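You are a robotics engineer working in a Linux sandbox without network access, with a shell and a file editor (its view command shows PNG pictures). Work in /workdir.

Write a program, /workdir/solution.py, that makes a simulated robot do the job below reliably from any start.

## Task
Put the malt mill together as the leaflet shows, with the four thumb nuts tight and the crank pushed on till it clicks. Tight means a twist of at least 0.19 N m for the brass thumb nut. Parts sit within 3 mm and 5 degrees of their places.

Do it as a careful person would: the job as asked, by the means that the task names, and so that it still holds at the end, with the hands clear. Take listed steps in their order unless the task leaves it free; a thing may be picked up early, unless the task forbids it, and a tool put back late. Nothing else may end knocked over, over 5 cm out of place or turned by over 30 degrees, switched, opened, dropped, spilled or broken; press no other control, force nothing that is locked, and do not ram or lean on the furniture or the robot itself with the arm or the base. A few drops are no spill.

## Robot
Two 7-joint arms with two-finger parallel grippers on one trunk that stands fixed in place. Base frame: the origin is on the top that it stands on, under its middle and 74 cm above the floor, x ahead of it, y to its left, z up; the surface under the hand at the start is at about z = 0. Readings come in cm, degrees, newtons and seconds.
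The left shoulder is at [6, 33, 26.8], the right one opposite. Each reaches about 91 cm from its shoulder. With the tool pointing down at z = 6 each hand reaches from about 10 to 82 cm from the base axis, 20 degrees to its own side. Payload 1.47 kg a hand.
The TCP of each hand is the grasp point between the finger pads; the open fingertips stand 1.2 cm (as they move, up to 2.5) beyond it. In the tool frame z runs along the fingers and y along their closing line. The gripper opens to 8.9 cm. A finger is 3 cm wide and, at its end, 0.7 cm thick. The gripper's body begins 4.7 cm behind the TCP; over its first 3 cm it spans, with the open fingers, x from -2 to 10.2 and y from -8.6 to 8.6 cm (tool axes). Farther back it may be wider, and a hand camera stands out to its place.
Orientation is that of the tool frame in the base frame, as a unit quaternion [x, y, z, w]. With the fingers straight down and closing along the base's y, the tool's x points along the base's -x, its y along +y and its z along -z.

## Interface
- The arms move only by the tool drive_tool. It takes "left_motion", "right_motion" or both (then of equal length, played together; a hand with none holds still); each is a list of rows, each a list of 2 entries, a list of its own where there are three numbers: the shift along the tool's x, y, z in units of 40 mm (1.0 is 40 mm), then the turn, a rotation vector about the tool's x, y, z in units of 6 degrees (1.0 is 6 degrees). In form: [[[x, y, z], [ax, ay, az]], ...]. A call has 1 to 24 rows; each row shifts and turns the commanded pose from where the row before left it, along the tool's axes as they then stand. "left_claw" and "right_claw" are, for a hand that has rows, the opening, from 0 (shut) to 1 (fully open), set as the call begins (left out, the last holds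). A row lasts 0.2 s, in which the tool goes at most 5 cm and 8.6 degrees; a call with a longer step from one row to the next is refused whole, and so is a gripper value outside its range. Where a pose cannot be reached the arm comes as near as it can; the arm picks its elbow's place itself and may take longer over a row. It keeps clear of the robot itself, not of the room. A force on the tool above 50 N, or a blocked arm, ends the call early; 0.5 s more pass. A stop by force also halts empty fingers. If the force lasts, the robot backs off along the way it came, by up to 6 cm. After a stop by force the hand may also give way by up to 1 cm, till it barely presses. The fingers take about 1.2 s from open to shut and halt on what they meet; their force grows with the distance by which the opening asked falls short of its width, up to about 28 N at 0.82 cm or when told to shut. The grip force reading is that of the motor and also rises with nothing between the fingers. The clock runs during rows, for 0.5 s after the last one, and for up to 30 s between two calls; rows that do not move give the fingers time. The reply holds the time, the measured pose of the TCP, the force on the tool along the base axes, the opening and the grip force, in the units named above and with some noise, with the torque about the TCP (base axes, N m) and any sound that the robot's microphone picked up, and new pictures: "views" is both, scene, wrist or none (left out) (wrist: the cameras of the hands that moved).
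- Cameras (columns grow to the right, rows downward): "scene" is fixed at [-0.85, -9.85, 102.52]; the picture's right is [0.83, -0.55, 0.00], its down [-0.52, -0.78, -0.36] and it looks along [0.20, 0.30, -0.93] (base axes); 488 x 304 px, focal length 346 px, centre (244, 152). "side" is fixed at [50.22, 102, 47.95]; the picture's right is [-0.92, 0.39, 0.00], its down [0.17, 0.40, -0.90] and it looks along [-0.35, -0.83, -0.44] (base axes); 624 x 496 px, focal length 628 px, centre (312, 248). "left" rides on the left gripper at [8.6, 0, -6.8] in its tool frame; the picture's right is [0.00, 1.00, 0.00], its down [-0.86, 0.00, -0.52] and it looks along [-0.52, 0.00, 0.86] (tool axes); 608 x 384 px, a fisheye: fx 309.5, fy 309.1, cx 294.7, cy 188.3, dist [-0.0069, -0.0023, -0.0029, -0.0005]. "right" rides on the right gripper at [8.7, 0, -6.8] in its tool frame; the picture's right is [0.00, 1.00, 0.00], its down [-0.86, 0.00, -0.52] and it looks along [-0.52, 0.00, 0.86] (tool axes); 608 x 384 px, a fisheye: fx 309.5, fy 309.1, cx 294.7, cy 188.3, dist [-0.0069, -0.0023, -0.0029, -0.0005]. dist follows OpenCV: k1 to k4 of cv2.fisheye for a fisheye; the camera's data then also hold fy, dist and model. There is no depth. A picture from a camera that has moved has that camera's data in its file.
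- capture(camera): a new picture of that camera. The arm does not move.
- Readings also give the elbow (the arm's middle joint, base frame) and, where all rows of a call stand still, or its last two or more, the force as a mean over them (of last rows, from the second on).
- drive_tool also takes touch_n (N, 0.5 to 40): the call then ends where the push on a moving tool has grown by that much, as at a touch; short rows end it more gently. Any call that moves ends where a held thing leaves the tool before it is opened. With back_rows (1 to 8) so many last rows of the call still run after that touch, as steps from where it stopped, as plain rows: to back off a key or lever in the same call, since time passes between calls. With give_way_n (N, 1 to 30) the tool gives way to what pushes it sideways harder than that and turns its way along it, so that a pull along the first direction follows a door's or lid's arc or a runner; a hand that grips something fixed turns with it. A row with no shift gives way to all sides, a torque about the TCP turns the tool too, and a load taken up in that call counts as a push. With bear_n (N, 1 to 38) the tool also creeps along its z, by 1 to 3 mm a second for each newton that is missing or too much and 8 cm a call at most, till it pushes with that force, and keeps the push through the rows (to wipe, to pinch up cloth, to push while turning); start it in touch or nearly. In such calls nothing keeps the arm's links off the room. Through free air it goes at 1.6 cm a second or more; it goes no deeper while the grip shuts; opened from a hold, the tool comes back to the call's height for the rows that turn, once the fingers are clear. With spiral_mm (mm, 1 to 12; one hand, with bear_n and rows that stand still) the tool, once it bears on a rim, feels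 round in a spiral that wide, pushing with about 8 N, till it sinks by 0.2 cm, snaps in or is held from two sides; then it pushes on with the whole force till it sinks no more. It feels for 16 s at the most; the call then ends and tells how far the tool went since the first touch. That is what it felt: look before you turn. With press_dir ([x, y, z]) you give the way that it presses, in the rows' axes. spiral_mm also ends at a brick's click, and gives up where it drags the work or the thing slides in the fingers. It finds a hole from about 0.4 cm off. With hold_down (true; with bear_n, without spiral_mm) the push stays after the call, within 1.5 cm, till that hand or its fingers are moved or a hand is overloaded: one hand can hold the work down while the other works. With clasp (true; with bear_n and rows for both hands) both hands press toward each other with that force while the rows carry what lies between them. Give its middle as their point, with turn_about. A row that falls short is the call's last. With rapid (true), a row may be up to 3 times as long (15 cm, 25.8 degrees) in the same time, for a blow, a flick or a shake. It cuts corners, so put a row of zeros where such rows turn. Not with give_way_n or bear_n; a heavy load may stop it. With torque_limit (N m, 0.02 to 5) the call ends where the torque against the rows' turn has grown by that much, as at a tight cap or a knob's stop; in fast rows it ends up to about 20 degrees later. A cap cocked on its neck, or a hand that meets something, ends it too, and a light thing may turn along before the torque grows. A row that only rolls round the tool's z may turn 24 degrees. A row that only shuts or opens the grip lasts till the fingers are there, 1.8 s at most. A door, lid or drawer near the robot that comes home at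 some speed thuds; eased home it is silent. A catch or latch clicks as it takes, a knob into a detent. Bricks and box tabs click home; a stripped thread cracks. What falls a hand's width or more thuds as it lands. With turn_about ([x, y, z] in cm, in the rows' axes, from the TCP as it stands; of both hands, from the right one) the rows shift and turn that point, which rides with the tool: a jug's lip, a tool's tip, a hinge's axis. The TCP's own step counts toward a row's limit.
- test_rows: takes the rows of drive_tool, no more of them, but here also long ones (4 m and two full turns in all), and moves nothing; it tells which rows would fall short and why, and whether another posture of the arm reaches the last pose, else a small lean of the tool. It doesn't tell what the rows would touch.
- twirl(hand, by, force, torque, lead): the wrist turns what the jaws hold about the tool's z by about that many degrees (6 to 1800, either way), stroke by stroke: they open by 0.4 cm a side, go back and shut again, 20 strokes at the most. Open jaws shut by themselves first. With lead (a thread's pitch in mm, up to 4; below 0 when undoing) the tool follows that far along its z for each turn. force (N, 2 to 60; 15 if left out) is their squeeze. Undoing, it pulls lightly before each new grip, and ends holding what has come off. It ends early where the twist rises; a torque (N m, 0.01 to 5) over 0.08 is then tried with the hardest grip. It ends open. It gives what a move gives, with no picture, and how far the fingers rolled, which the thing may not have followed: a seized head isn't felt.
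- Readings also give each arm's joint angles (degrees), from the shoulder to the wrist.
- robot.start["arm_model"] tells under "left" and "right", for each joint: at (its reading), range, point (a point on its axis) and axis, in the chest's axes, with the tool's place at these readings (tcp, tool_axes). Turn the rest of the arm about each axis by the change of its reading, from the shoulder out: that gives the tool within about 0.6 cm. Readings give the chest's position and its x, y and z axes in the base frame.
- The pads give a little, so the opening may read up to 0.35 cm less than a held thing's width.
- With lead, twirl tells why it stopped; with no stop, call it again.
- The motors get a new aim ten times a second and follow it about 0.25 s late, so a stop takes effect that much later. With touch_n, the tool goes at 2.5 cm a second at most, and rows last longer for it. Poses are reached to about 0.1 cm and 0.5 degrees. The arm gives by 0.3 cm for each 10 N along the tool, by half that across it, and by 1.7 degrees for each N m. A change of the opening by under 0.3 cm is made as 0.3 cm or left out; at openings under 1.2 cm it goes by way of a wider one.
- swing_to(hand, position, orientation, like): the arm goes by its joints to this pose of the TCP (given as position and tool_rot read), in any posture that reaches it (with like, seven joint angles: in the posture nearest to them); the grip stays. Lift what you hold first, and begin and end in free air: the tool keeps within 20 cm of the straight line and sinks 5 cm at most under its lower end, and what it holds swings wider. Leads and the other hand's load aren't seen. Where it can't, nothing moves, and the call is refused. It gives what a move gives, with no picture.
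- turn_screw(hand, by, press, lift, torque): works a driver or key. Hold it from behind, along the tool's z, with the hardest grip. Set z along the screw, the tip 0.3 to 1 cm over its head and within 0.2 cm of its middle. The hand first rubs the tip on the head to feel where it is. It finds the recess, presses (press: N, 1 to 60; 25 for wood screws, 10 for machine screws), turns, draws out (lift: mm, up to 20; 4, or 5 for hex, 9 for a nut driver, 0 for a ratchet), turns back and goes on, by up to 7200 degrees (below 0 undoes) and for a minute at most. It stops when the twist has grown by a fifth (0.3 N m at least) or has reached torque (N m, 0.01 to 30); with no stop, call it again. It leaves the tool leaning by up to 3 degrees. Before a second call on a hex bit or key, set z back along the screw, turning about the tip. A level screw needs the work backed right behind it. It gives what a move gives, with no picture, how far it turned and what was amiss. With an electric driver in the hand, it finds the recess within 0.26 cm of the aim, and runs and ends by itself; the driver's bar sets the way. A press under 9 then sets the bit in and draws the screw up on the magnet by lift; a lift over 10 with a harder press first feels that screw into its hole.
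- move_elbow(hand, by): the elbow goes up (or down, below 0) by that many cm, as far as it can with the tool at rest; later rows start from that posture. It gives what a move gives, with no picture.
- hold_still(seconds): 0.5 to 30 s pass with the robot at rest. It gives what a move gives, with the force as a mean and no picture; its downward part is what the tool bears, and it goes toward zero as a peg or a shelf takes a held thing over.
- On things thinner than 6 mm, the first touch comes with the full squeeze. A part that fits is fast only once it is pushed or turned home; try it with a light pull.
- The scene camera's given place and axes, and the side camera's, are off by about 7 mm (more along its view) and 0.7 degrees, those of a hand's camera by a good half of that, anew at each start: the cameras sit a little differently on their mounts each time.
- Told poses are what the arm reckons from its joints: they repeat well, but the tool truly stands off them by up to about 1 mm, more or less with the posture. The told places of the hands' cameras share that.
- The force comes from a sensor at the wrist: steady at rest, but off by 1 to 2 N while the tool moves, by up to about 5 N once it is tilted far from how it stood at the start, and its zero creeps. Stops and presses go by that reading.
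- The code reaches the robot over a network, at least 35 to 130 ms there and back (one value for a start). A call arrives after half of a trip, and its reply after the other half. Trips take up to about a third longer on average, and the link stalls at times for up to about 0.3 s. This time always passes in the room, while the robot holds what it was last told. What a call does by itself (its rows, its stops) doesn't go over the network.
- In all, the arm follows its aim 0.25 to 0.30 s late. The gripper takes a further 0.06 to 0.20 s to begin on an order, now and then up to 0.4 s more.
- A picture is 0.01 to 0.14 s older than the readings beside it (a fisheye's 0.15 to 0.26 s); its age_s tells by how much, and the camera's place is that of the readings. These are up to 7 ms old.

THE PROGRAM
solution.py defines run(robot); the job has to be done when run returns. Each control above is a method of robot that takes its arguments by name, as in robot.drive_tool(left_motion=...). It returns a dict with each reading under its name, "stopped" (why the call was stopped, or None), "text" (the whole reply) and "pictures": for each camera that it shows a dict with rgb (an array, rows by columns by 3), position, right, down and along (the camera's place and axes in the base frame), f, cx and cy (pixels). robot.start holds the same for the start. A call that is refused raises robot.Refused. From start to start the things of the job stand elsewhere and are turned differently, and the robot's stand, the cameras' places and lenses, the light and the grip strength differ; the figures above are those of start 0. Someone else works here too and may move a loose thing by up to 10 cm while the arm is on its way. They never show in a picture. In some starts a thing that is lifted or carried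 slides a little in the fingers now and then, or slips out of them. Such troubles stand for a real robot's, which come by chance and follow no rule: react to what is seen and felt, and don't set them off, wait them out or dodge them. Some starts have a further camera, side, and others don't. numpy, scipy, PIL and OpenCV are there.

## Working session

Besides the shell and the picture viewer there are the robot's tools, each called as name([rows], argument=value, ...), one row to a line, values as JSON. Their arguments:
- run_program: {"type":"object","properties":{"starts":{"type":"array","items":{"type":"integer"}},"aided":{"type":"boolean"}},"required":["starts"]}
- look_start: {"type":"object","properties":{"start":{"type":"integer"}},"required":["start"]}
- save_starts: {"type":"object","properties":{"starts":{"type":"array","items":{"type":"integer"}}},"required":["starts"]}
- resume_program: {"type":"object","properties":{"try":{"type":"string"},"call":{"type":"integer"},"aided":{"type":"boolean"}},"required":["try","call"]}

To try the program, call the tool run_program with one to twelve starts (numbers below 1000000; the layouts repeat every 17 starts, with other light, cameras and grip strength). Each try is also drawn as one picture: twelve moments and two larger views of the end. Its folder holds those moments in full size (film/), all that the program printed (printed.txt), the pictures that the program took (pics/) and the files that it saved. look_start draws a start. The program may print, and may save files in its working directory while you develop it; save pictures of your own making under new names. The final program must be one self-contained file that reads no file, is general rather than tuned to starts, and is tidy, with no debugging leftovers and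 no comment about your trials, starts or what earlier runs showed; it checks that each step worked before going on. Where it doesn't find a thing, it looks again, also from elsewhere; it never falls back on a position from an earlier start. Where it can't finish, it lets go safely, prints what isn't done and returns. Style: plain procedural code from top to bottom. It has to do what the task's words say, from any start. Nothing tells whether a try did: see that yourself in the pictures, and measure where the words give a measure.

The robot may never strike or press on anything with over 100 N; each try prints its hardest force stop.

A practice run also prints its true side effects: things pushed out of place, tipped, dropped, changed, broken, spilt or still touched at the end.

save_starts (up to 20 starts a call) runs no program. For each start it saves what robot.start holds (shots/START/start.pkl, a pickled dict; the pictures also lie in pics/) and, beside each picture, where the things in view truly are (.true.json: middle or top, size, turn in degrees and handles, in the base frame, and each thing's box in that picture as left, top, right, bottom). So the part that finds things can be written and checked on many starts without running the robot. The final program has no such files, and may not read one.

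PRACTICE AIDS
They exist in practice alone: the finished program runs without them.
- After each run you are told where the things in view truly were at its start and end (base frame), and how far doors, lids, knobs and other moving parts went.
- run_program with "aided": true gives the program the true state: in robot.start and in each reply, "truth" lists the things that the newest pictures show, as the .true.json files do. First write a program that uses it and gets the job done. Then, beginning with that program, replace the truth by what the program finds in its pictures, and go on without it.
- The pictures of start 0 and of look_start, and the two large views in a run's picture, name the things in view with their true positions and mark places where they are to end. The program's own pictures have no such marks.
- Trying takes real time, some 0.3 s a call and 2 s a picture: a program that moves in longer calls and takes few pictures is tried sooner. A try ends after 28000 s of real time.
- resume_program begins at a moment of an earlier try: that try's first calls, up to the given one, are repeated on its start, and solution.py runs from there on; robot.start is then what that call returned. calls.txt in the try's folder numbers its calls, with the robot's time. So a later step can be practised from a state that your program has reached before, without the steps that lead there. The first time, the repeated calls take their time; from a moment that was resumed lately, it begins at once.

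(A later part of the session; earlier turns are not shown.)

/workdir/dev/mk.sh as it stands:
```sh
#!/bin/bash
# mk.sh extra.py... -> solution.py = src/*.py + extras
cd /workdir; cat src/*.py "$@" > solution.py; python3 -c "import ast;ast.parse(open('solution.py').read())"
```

```bash
cd /workdir && cat src/g_handle.py
```

```text
# ---------------------------------------------------------------- taking and carrying

WIDTH = {'frame': 1.6, 'block': 1.6, 'bar': 1.6, 'idler': 3.0, 'drive': 3.0, 'nut': 2.6, 'hopper': 0.3, 'crank': 2.4}
WIDTH.update({kind: way_up[3] for kind, way_up in FALLEN.items()})
OPENING, HOVER = 1.1, 7.0
FAIR_MATCH = 0.4
HANDY_SPOT = (30, -10)
CRANKS, RIMMED = ('crank', 'overturned crank'), ('tipped nut', 'nut on its rim')
HALF_TURNS = [turn(2, 0), turn(2, 180)]
ALL_TURNS = [turn(2, yaw) for yaw in range(0, 360, 30)]


def grip(kind, point, yaw, pitch=0):
    """The tool pose, in a part's frame, that has the middle of the fingertips at this point."""
    return shift(*point) @ turn(2, yaw) @ DOWN @ turn(1, pitch) @ shift(z=-fingertip(WIDTH[kind]))


def lookalikes(kind):
    """The turns after which a lying part looks the same, each with a penalty."""
    if kind in ROLLERS:
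        return [(S @ turn(0, lean), abs(lean) / 2) for S in HALF_TURNS[:1 + (kind == 'idler')] for lean in (0, -14, 14)]
    if kind in RIMMED:
        return [(FALLEN[kind][1] @ turn(2, lean) @ inv(FALLEN[kind][1]), abs(lean) / 3) for lean in (0, -18, 18)]
    turns = ALL_TURNS if kind in ('nut', 'overturned nut') else HALF_TURNS if kind in ('block', 'bar', 'hopper') else HALF_TURNS[:1]
    return [(S, 0) for S in turns]


def fingertip_height(kind, T):
    """The height of the lowest corner of the fingertips at a tool pose."""
    return carry(T, [(x, 0, fingertip(WIDTH[kind])) for x in both(1.5)])[:, 2].min()


def slanted_grips(kind):
    """The grips on a fallen part at every slant, moved along the fingertips' edge until they clear the mat."""
    _, tilt, spot, width, _ = FALLEN[kind]
    points = np.unique([carry(tilt @ S, spot).round(3) for S in HALF_TURNS], axis=0)
    grips = []
    for point, yaw, pitch in itertools.product(points[points[:, 2] > points[:, 2].max() - 1], (0, 180), range(-75, 76, 15)):
        hold = grip(kind, point, yaw, pitch) @ shift(z=0.25)
        aside = max(0.3 - SHAPES[kind]['rest'] - fingertip_height(kind, hold), 0) / (hold[2, 0] + 1e-9)
        hold = hold @ shift(x=aside)
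        if abs(aside) < 1.3 and distance_to(SHAPES[kind]['solids'], carry(hold, gripper_balls(width + OPENING)[:, :3])).min() > 0.45:
            grips.append((hold, abs(pitch) / 8))
    return grips


def grips_of(kind, exact):
    """The (grip, penalty) choices for a part. Unless it has to sit exactly, it may be taken steeply aslant or off the middle."""
    slants = [(pitch, 0.45 + 1.4 * abs(np.sin(np.radians(pitch)))) for pitch in (0, -15, 15, -30, 30, -45, 45)]
    rest, handle = SHAPES[kind]['rest'], CRANK_THROW if kind == 'crank' else -CRANK_THROW
    if kind == 'nut' and exact:
        return [(grip(kind, (0, 0, 0.45), 0), 0)]
    if kind in ('nut', 'overturned nut', *RIMMED) and not exact:
        middle = shift(SHAPES[kind]['balls'][0, 0], 0, -rest)
        return [(middle @ turn(2, yaw) @ grip(kind, (x, 0, min(z, 1.0)), 0, pitch), abs(pitch) / 4 + abs(wrap(yaw, 180)) / 15 + 8 * abs(x))
                for pitch, z in slants[:5] for yaw in (range(0, 360, 30) if kind in RIMMED else [0]) for x in (0, -1, 1)]
    if kind in ('block', 'bar'):
        return [(grip(kind, (0, y, z), 90, pitch), abs(pitch) / 3 + 3 * abs(y))
                for pitch, z in slants[:7 if kind == 'block' else 5] for y in (0, -2.5, 2.5, -4.5, 4.5)[:3 if exact else 5]]
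    if kind in CRANKS + ROLLERS and not exact:
        points = [(6, handle)] if kind in CRANKS else [(x, 0) for x in (0, -2.5, 2.5)]
        return [(grip(kind, (x, y, z + 0.15 - rest), yaw, pitch), abs(pitch) / 3 + 3 * abs(x - points[0][0]))
                for pitch, z in slants for x, y in points for yaw in (0, 180)]
    if kind in CRANKS:
        return [(grip(kind, (6.5, handle, -0.55), yaw, pitch), 0) for yaw, pitch in ((180, -15), (0, 25))]
    if kind in FALLEN:
        return slanted_grips(kind)
    points, yaws = {'frame': ([(PLATE_X * side, 0, PLATE_TOP - 3.6) for side in SIDES], (90, 270)),
                    'idler': ([(0, 0, -0.9)], [0]), 'drive': ([(0, 0, -0.7)], (0, 180)),
                    'hopper': ([(0, 6.3, 8.55)], (0, 180))}[kind]
    return [(grip(kind, point, yaw), 0) for point in points for yaw in yaws]


def plan_move(job, part, grips, ways, limit=60, direct=False):
    """The best hand, grip and way to take a part and bring it to a place, or None. Grips that were tried before cost more.

    A way lists the part's poses from free air to its place. The arm swings to its beginning, or glides there if direct."""
    kind, solids = part['kind'], obstacles(job, [part])
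    fingers, best, arrivals = gripper_balls(WIDTH[kind] + OPENING), {'cost': limit}, {}
    choices = [(penalty + extra, hold, part['pose'] @ S) for hold, penalty in grips for S, extra in lookalikes(kind)]
    for penalty, hold, lying in sorted(choices, key=lambda choice: choice[0]):
        approach = [lying @ hold @ shift(z=-back) for back in np.linspace(HOVER, 0, 5)]
        room = tool_room(solids, approach, fingers)
        open_ways = ways(lying, hold) if room > 0.2 and penalty < best['cost'] else []
        for hand in HANDS if open_ways else ():
            tries = sum(hand == used and (np.array(apart(T, approach[-1])) < (1.5, 10)).all() for used, T in part['tried grips'])
            burden, parked = penalty + 10 * max(1 - room, 0) + 8 * tries, PARK[OTHER[hand]]
            posture, cost = best_posture(job, hand, [approach[0], approach[-1]], fingers, parked)
            for way in open_ways if burden + cost < best['cost'] else ():
                poses = [T @ hold for T in way]
                if direct:
                    posture, cost = best_posture(job, hand, [approach[0], approach[-1]] + poses, fingers, parked)
                    goal, effort = None, 0 if tool_room(solids, poses, fingers) > 0.2 else np.inf
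                else:
                    key = (hand, np.round(poses[-1], 2).tobytes())
                    if key not in arrivals:
                        free = tool_room(solids, poses[:1], fingers) > 0.5 and tool_room(solids, poses, fingers) > 0.05
                        arrivals[key] = best_posture(job, hand, poses, fingers, parked) if free else (None, np.inf)
                    goal, effort = arrivals[key]
                if burden + cost + effort < best['cost']:
                    best = {'cost': burden + cost + effort, 'hand': hand, 'grip': hold, 'lying': lying,
                            'from': posture, 'way': way, 'to': goal}
    return best if 'hand' in best else None


def level(part, T):
    """The pose in which a part rests on the mat below T."""
    return shift(*T[:2, 3], SHAPES[part['kind']]['rest']) @ turn(2, yaw_of(T))


def is_gripped(job, hand, part):
    width = WIDTH[part['kind']]
    slack = 1.2 if part['kind'] in RIMMED else 0.45
    return -min(slack, 0.6 * width) < gap_of(job, hand) - width < slack


def check_grip(job, part):
    if not is_gripped(job, part['hand'], part):
        raise Stuck(f"the {part['kind']} has slipped out of the fingers")


def take(job, part, plan):
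    """Bring the open fingers round a part, guided by two pictures, and grip it."""
    hand, kind, views = plan['hand'], part['kind'], []
    part['tried grips'].append((hand, plan['lying'] @ plan['grip']))
    park(job, OTHER[hand])
    set_gap(job, hand, WIDTH[kind] + OPENING)
    travel(job, hand, plan['from'])
    part['pose'] = plan['lying']
    for back in (2.5, 0):
        views.append(look(job, hand))
        refine(job, views, [(part, part['spread'])])
        if match(job, views[-1], part)[0] < FAIR_MATCH:
            lose(part)
            raise Stuck(f'the {kind} is not where it was')
        T = part['pose'] @ plan['grip']
        if (back and not can_reach(job, hand, T)) or not glide(job, hand, T @ shift(z=-back), step=0.5, touch_n=6):
            raise Stuck(f'the fingers cannot get round the {kind}')
    set_gap(job, hand, 0)
    if not is_gripped(job, hand, part):
        lose(part)
        raise Stuck(f'the {kind} is not between the fingers')
    part.update({'hand': hand, 'in hand': inv(plan['grip']), 'taken from': plan['from']})


def bring(job, part, T, **options):
    """Glide a held part to a pose; tells whether it got there."""
    arrived = glide(job, part['hand'], T @ inv(part['in hand']), **options)
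    check_grip(job, part)
    return arrived


def held_pose(job, part):
    return tool(job, part['hand']) @ part['in hand']


def lift_and_carry(job, part, posture):
    bring(job, part, tool(job, part['hand']) @ shift(z=-HOVER) @ part['in hand'])
    travel(job, part['hand'], posture)


def let_go(job, part):
    """Open the fingers and draw them back."""
    hand = part['hand']
    part.update(pose=held_pose(job, part), hand=None)
    set_gap(job, hand, WIDTH[part['kind']] + OPENING)
    glide(job, hand, tool(job, hand) @ shift(z=-HOVER))


def set_down(job, part, T):
    """Lower a held part to where it is to lie, and let go."""
    bring(job, part, T, step=0.4, touch_n=15)
    let_go(job, part)
    part['pose'] = T


# ---------------------------------------------------------------- making room

def footprint(kind):
    """Points on the outline of a part, seen from above."""
    edges = SHAPES[kind]['edges']
    corners = np.concatenate([edges[:, :2] + edges[:, 6:] * d for d in ((1, 0), (0, 1))])
    corners = corners[ConvexHull(corners).vertices]
    return np.concatenate([np.linspace(a, b, int(norm(b - a)) + 2) for a, b in zip(corners, np.roll(corners, 1, 0))]) @ np.eye(2, 3)


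def is_tall(kind):
    return bool(SHAPES[kind]['edges'][:, 2].max() + SHAPES[kind]['rest'] > 5)


def spacing(kind, poses, other_kind, other_pose):
    """The gap, seen from above, between a part at each of the poses and another part."""
    sides = ConvexHull(footprint(other_kind)[:, :2]).equations
    relative = inv(other_pose) @ poses
    points = np.concatenate([footprint(kind) * share for share in (1, 0.7, 0.4, 0.1)])
    seen = np.einsum('nij,pj->npi', relative[:, :2, :3], points) + relative[:, None, :2, 3]
    return (seen @ sides[:, :2].T + sides[:, 2]).max(-1).min(-1)


def places(xs, ys, yaws, z=0.0):
    return np.array([shift(x, y, z) @ turn(2, yaw) for x in xs for y in ys for yaw in yaws])


def free_places(job, part, kind, ease, shun=None):
    """New places on the mat, near ones and then handy ones, for a part that lies as this kind. ease scales the room left round it."""
    here = part['pose']
    poses = places(np.arange(16, 47, 1.5), np.arange(-34, job['mat end'] - 3, 1.5),
                   yaw_of(here) + np.arange(0, 360, 45), SHAPES[kind]['rest'])
    centres, yaws = poses[:, :2, 3], np.degrees(np.arctan2(poses[:, 1, 0], poses[:, 0, 0]))

    def change_from(T):
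        return norm(centres - T[:2, 3]) + abs(wrap(yaws - yaw_of(T))) / 15 * (kind != 'nut')

    good = (norm(centres - SHOULDER['left'][:2]) > 23) & (norm(centres - SHOULDER['right'][:2]) > 27)
    good &= np.any([(norm(centres - shoulder[:2]) < 64) & (norm(here[:3, 3] - shoulder) < 82) for shoulder in SHOULDER.values()], 0)
    good &= (poses[:, 1, :3] @ footprint(kind).T).max(1) + centres[:, 1] < job['mat end'] + (2 if kind == 'hopper' else -3)
    others = [(other['kind'], other['pose'], other is shun) for other in lying_parts(job, part)] + [('frame', job['work place'], False)]
    others += [('hopper', job['work place'] @ shift(15, -SEAT_Y), False)] * is_tall(kind)
    for other_kind, T, shunned in others:
        need = 6 if is_tall(kind) or is_tall(other_kind) else 3.5
        good[good] = spacing(kind, poses[good], other_kind, T) > need * (ease + 0.6 * shunned)
    for T in part['tried places'] + [here] * (kind == part['kind']):
        good &= change_from(T) > 5
    chosen = []
    for cost in [change_from(here) + norm(centres - here[:2, 3])] * 8 + [norm(centres - HANDY_SPOT)] * 6:
        if good.any():
            chosen.append(poses[good][cost[good].argmin()])
            good &= change_from(chosen[-1]) > 5
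    return chosen


def low_way(job, part, lying, goal):
    """The lowest level way on which a part can be carried to a place, turning on its second half."""
    solids, balls = obstacles(job, [part]), SHAPES[part['kind']]['balls']
    change = untwist(goal @ inv(part['pose']))[5]
    for rise in (1.2, 3, 5):
        way = [pose(lying[:3, 3] + (goal - part['pose'])[:3, 3] * min(2 * share, 1) + (0, 0, rise),
                    rot(2, change * max(1.5 * share - 0.5, 0)) @ lying[:3, :3]) for share in np.linspace(0, 1, 13)]
        if tool_room(solids, way, balls) > 0.6:
            return [way + [shift(z=-rise) @ way[-1]]]
    return []


def plan_relocation(job, part, goals, limit=60):
    """A plan to set a part down at one of the goals, carried low if it can be."""
    grips = grips_of(part['kind'], exact=False)
    for goal in goals:
        plan = plan_move(job, part, grips, lambda lying, _: low_way(job, part, lying, goal), limit, direct=True)
        if not plan and part['kind'] != 'frame':
            plan = plan_move(job, part, grips, lambda lying, _: [[shift(z=z) @ goal @ inv(part['pose']) @ lying for z in (6, 0)]], limit)
        if plan:
            return plan
    return None


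def plan_turning(job, part):
    """A plan to lay a fallen part down one step nearer to upright, or None."""
    kind = part['kind']
    name, tilt, _, _, following = FALLEN[kind]
    turns = [(FALLEN[following][1] if following in FALLEN else np.eye(4)) @ S @ inv(tilt) for S in HALF_TURNS[:1 + (name != 'nut')]]
    goals = [T @ change for T in free_places(job, part, following, 1.5) or free_places(job, part, following, 1) for change in turns]

    def ways(_, hold):
        falls = [max(0.2 - fingertip_height(kind, goal @ hold), 0) for goal in goals]
        return [[shift(z=fall + z) @ goal for z in (5, 0)] for goal, fall in zip(goals, falls) if fall < 1.3 and (goal @ hold)[2, 2] < -0.2]

    return plan_move(job, part, grips_of(kind, exact=True), ways, 90)


def relocate(job, part, plan):
    """Carry out a plan that ends on the mat, and see how the part lies there."""
    turned = abs(plan['way'][-1][2, 2] - plan['lying'][2, 2]) > 0.2
    take(job, part, plan)
    if plan['to'] is not None:
        lift_and_carry(job, part, plan['to'])
    for T in plan['way'][:-1]:
        if not bring(job, part, T):
            raise Stuck(f"the {part['kind']} was stopped on its way")
    set_down(job, part, plan['way'][-1])
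    if not turned:
        view = look(job, plan['hand'])
        refine(job, [view], [(part, LYING)], blurs=(6, 4, 3, 1.8, 1.1))
    if turned or match(job, view, part)[0] < FAIR_MATCH:
        lose(part)
        seek(job)


def can_take(job, part, exact, limit=45):
    return bool(plan_move(job, part, grips_of(part['kind'], exact), lambda lying, _: [[lying]], limit, direct=True))


def hemmed_in(job, T):
    """The loose parts that the mill would stand on, or that could not be taken beside it, if it were built at T."""
    mill = np.array([*SHAPES['frame']['solids'], box(both(7.3), both(6.2), (PLATE_TOP, STUD_TOP)),
                     box((-9, SHAFT_END), both(2.1), both(0.5, AXIS_Z))])
    later = dict(job, room=np.concatenate([job['room'], moved(T, mill)]), parts=[part for part in job['parts'] if part['kind'] in FIXTURES])
    gaps = [(part, spacing('frame', T[None], part['kind'], part['pose'])[0]) for part in lying_parts(job, job['frame'])
            if part['kind'] not in FIXTURES + ROLLERS]
    return [part for part, gap in gaps if gap < 1.2 or (gap < 9 and not can_take(later, part, exact=part['kind'] in CRANKS))]


def choose_work_place(job):
    """Where the mill is easy to build: in reach of both arms, with room for the tools and the fewest parts in the way."""
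    frame, column = job['frame'], SHOULDER['left'][:2]
    poses = np.concatenate([places(np.arange(24, 36), np.arange(8, 27), range(-90, -41, 6)), [frame['pose']]])
    yaws = np.degrees(np.arctan2(poses[:, 1, 0], poses[:, 0, 0]))
    off = np.c_[poses[:, :2, 3] - (29, 15), wrap(yaws + 60) / 5]
    cost = norm(off) + 5 * np.maximum(abs(off) - (6, 12, 7), 0).sum(1)
    cost[-1] -= 10
    for x, y, room in [(x, y, 20.5) for x in both(PLATE_X) for y in both(STUD_Y)] + [(0, -23, 16)]:
        cost += 12 * np.maximum(room - norm((poses @ (x, y, 0, 1))[:, :2] - column), 0)
    for part in lying_parts(job, frame):
        gap = spacing('frame', poses, part['kind'], part['pose'])
        if part['kind'] == 'leaflet':
            cost += 20 * np.maximum(8 - distance_to(solids_of(part), (poses @ (22, 6, 16, 1))[:, :3])[:, 0], 0)
        cost += 30 * np.maximum(2.5 - gap, 0) if part['kind'] in FIXTURES + ROLLERS else 6 * (gap < 1.2) + np.clip(4.5 - gap, 0, 3)
    stuck = [part for part in lying_parts(job, frame) if part['kind'] not in FIXTURES and not can_take(job, part, exact=False)]
    rated = []
    while len(rated) < 30 and cost.min() < min(rated, default=[np.inf])[0]:
        k = cost.argmin()
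        rated.append((cost[k] + sum(8 + 50 * any(part is other for other in stuck) for part in hemmed_in(job, poses[k])), k))
        cost[norm(off - off[k]) < 1.6] = np.inf
    return poses[min(rated)[1]]


def clear_away(job, part, suits=lambda T: True, shun=None, depth=2):
    """Move a part to a free place, if possible one that suits. If it cannot be taken, move one of its neighbours instead."""
    for ease, choosy in ((1, True), (0.4, True), (1, False)) if can_take(job, part, exact=False, limit=60) else ():
        plan = plan_relocation(job, part, (T for T in free_places(job, part, part['kind'], ease, shun) if not choosy or suits(T)))
        if plan:
            part['tried places'].append(part['pose'])
            return relocate(job, part, plan)
    movable = [other for other in lying_parts(job, part) if other['kind'] not in FIXTURES + ROLLERS + ('frame',) and other is not shun]
    gaps = [spacing(part['kind'], part['pose'][None], other['kind'], other['pose'])[0] - 4 * is_tall(other['kind']) for other in movable]
    if not depth or min(gaps, default=9) > 3:
        lose(part)
        raise Stuck(f"the {part['kind']} cannot be taken where it lies")
    clear_away(job, movable[np.argmin(gaps)], shun=part, depth=depth - 1)


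def plan_fitting(job, name, ways):
    """A part of this name and a plan to bring it along one of the ways; first it is set upright or freed if need be."""
    def is_ready(part):
        return part['kind'] in (name, *CRANKS)

    def plan_from(part, T):
        here, part['pose'] = part['pose'], T
        plan = plan_move(job, part, grips_of(part['kind'], exact=True), lambda *_: ways, 80) if is_ready(part) else plan_turning(job, part)
        part['pose'] = here
        return plan

    for _ in range(6):
        loose = [part for part in lying_parts(job, None) if part['name'] == name]
        if not loose:
            raise Stuck(f'no {name} is in sight')
        plans = [(part, plan_from(part, part['pose'])) for part in list(filter(is_ready, loose)) or loose]
        part, plan = min(plans, key=lambda choice: choice[1]['cost'] if choice[1] else np.inf)
        if not plan:
            clear_away(job, part, lambda T: plan_from(part, T))
        elif is_ready(part):
            return part, plan
        else:
            relocate(job, part, plan)
    raise Stuck(f'no {name} can be brought to the mill')


def set_up_frame(job):
    """Stand the frame on the work place, with its label towards the robot."""
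    frame = job['frame']
    goal = job['work place'] = choose_work_place(job)
    for _ in range(8):
        in_the_way = hemmed_in(job, goal)
        if in_the_way:
            clear_away(job, in_the_way[0])
        elif (np.array(apart(frame['pose'], goal)) < (1, 4)).all():
            return
        else:
            plan = plan_relocation(job, frame, [goal], 99)
            if not plan:
                raise Stuck('the frame cannot be moved')
            relocate(job, frame, plan)
    raise Stuck('the work place cannot be cleared')
```

```bash
cd /workdir; ls v | head -80 | tr '\n' ' '; ls -la start0/pics
```

```text
a.png b.png c.png d.png o1 o2 total 1408
drwxr-xr-x 2 agent agent   4096 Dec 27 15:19 .
drwxr-xr-x 3 agent agent   4096 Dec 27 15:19 ..
-rw-r--r-- 1 agent agent    271 Jan  1  1970 000_left.json
-rw-r--r-- 1 agent agent 365181 Jan  1  1970 000_left.png
-rw-r--r-- 1 agent agent    271 Jan  1  1970 000_right.json
-rw-r--r-- 1 agent agent 344836 Jan  1  1970 000_right.png
-rw-r--r-- 1 agent agent    195 Jan  1  1970 000_scene.json
-rw-r--r-- 1 agent agent 237007 Jan  1  1970 000_scene.png
-rw-r--r-- 1 agent agent    188 Jan  1  1970 000_side.json
-rw-r--r-- 1 agent agent 462642 Jan  1  1970 000_side.png
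```

```bash
cd /workdir && ls runs | tr '\n' ' ' | cut -c1-1500; echo; for r in runs/001* runs/002* runs/003*; do echo $r $(ls $r/pics 2>/dev/null | wc -l); done; cat dev/up.py
```

```text
002_start1 004_start0 005_start0 006_start4 007_start0 008_start0 009_start1 009_start2 009_start3 009_start4 009_start5 009_start6 010_start10 010_start11 010_start12 010_start13 010_start14 010_start15 010_start16 010_start17 010_start7 010_start8 010_start9 011_start10 011_start12 011_start4 011_start9 012_start10 012_start12 012_start4 012_start9 013_start9 014_start4 015_start12 016_start12 017_start12 018_start102 018_start103 018_start106 018_start111 019_start121 019_start122 019_start124 019_start125 020_start124 021_start124 022_start126 022_start127 022_start129 022_start130 023_start170 023_start171 023_start174 023_start179 024_start204 024_start205 024_start208 024_start212 025_start204 026_start213 026_start216 026_start217 026_start218 027_start206 027_start207 027_start209 027_start210 027_start211 027_start219 027_start220 027_start221 028_start220 029_start220 030_start220 031_start222 031_start225 031_start229 031_start231 031_start232 031_start233 031_start234 031_start235 032_start236 032_start237 032_start238 032_start239 032_start240 032_start241 032_start242 032_start243 

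runs/001* 0
runs/002_start1 8
runs/003* 0
import sys,cv2
# up.py in out scale [x0 y0 x1 y1] [rot]
a=sys.argv
im=cv2.imread(a[1]); s=float(a[3])
if len(a)>=8:
    x0,y0,x1,y1=map(int,a[4:8]); im=im[y0:y1,x0:x1]
im=cv2.resize(im,None,fx=s,fy=s,interpolation=cv2.INTER_CUBIC)
if a[-1]=='rot': im=im[::-1,::-1]
cv2.imwrite(a[2],im)
```

```bash
cd /workdir && ls runs/004_start0/pics runs/005_start0/pics runs/006_start4/pics runs/002_start1/pics | tr '\n' ' '; python3 - <<'E'
import cv2,glob,numpy as np
fs=sorted(glob.glob('runs/004_start0/pics/*.png')+glob.glob('runs/005_start0/pics/*.png'))
ims=[]
for f in fs:
    im=cv2.resize(cv2.imread(f),(228,144)); cv2.putText(im,f[5:8]+f.split('/')[-1][:9],(2,12),0,0.4,(0,255,255),1); ims.append(im)
while len(ims)%6: ims.append(ims[0]*0)
cv2.imwrite('v/a.png',np.vstack([np.hstack(ims[k:k+6]) for k in range(0,len(ims),6)]))
E
```

```text
runs/002_start1/pics: 000_left.json 000_left.png 000_right.json 000_right.png 000_scene.json 000_scene.png 000_side.json 000_side.png  runs/004_start0/pics: 000_left.json 000_left.png 000_right.json 000_right.png 000_scene.json 000_scene.png 000_side.json 000_side.png 005_right.json 005_right.png  runs/005_start0/pics: 000_left.json 000_left.png 000_right.json 000_right.png 000_scene.json 000_scene.png 000_side.json 000_side.png 003_left.json 003_left.png 008_right.json 008_right.png 011_right.json 011_right.png 016_right.json 016_right.png 020_right.json 020_right.png 025_right.json 025_right.png 028_right.json 028_right.png 032_right.json 032_right.png 036_right.json 036_right.png 039_right.json 039_right.png 044_right.json 044_right.png 048_right.json 048_right.png 051_right.json 051_right.png 058_left.json 058_left.png 063_left.json 063_left.png 066_left.json 066_left.png 070_left.json 070_left.png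 074_left.json 074_left.png  runs/006_start4/pics: 000_left.json 000_left.png 000_right.json 000_right.png 000_scene.json 000_scene.png 000_side.json 000_side.png 004_left.json 004_left.png 008_left.json 008_left.png 009_right.json 009_right.png 012_left.json 012_left.png 013_right.json 013_right.png 017_left.json 017_left.png 018_right.json 018_right.png 022_left.json 022_left.png 025_left.json 025_left.png 026_right.json 026_right.png 030_left.json 030_left.png 031_right.json 031_right.png 034_left.json 034_left.png 035_right.json 035_right.png 039_left.json 039_left.png 040_right.json 040_right.png 043_left.json 043_left.png 044_right.json 044_right.png 048_left.json 048_left.png 052_left.json 052_left.png 
```

View /workdir/v/a.png

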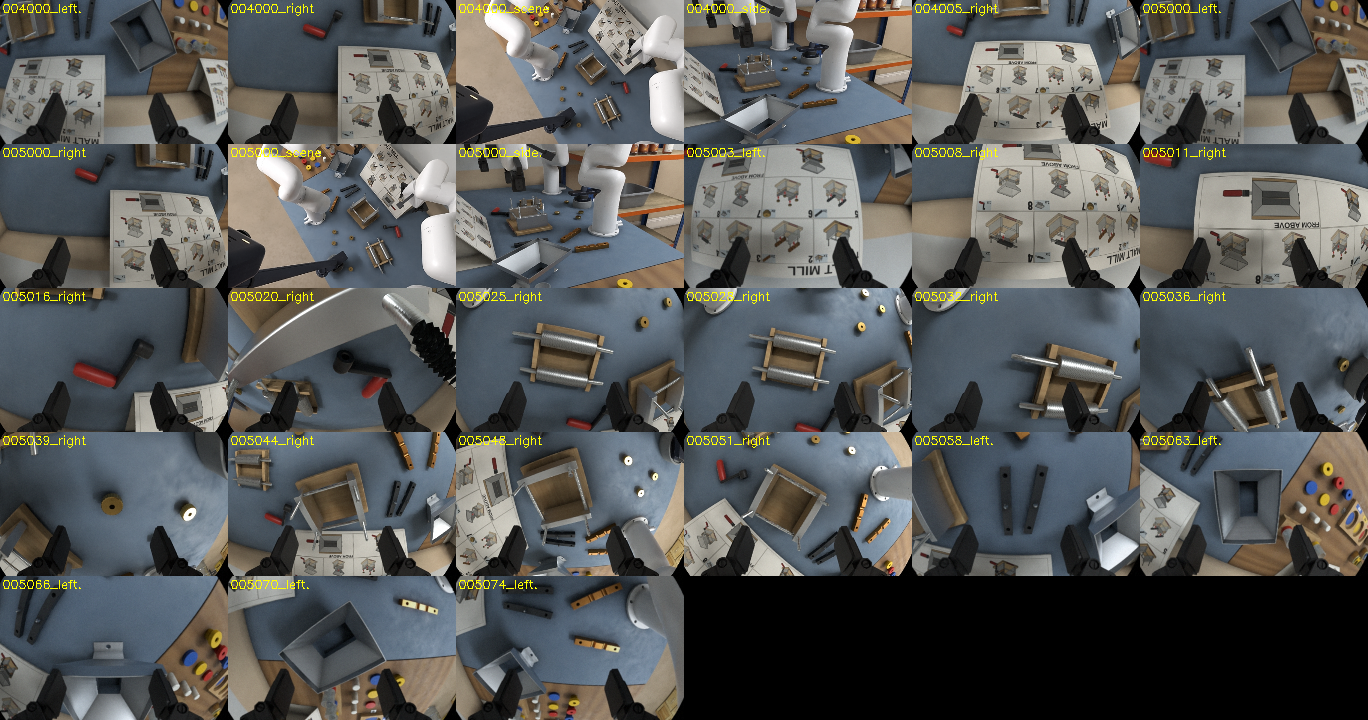

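```bash
cd /workdir && python3 - <<'E'
import cv2,numpy as np
ims=[cv2.resize(cv2.imread('runs/005_start0/pics/%s.png'%n)[::-1,::-1],None,fx=2.1,fy=2.1,interpolation=cv2.INTER_CUBIC) for n in ('008_right','011_right')]
cv2.imwrite('v/a.png',np.vstack(ims))
E
```

```text
(no output)
```

View /workdir/v/a.png

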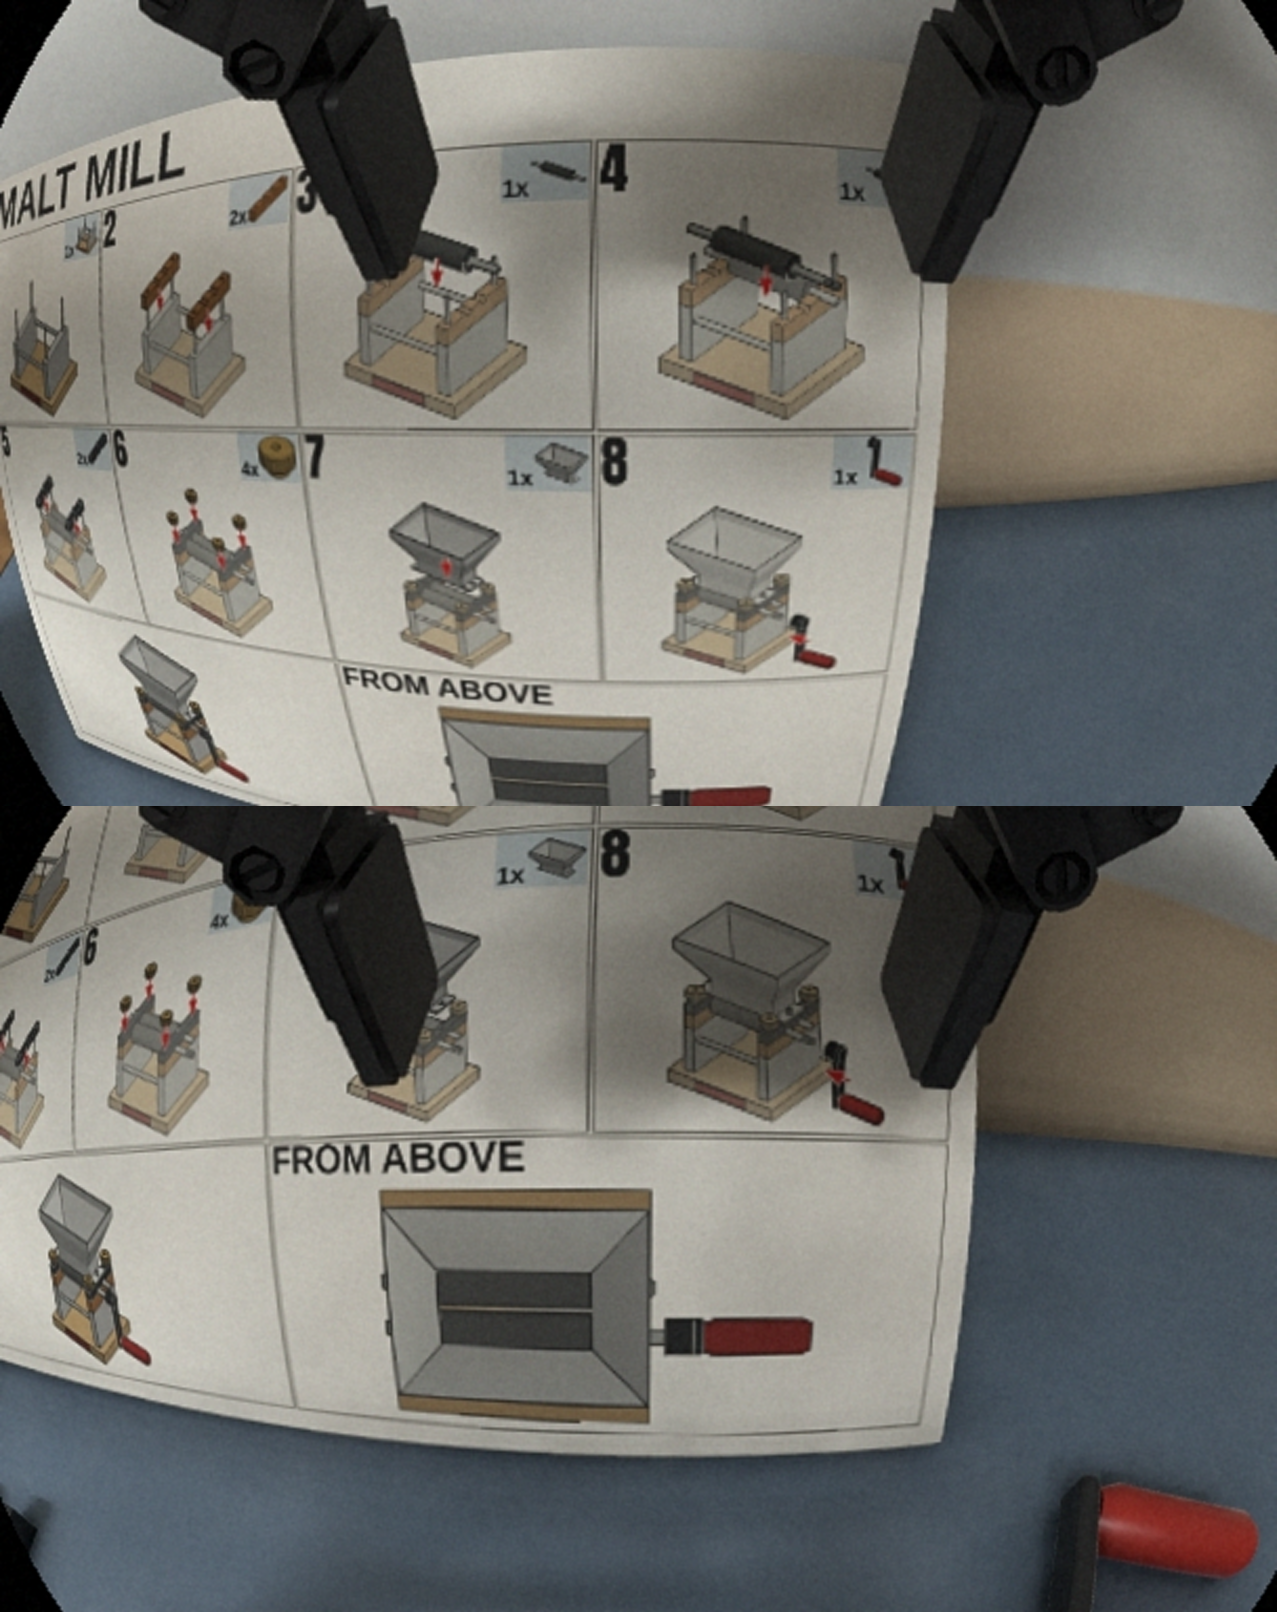

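```bash
cd /workdir && dev/mk.sh && python3 dev/lint.py; grep -n -i -E "open\(|pickle|truth|debug|trace|start [0-9]|run [0-9]" solution.py; wc solution.py; md5sum solution.py; cp solution.py /tmp/final_033.py
```

```text
unused ['run'] twice []
long lines Counter({130: 43, 140: 2}) 1996
 1995 13413 99404 solution.py
f4bce2515c04140c560dd46d2f113284  solution.py
```

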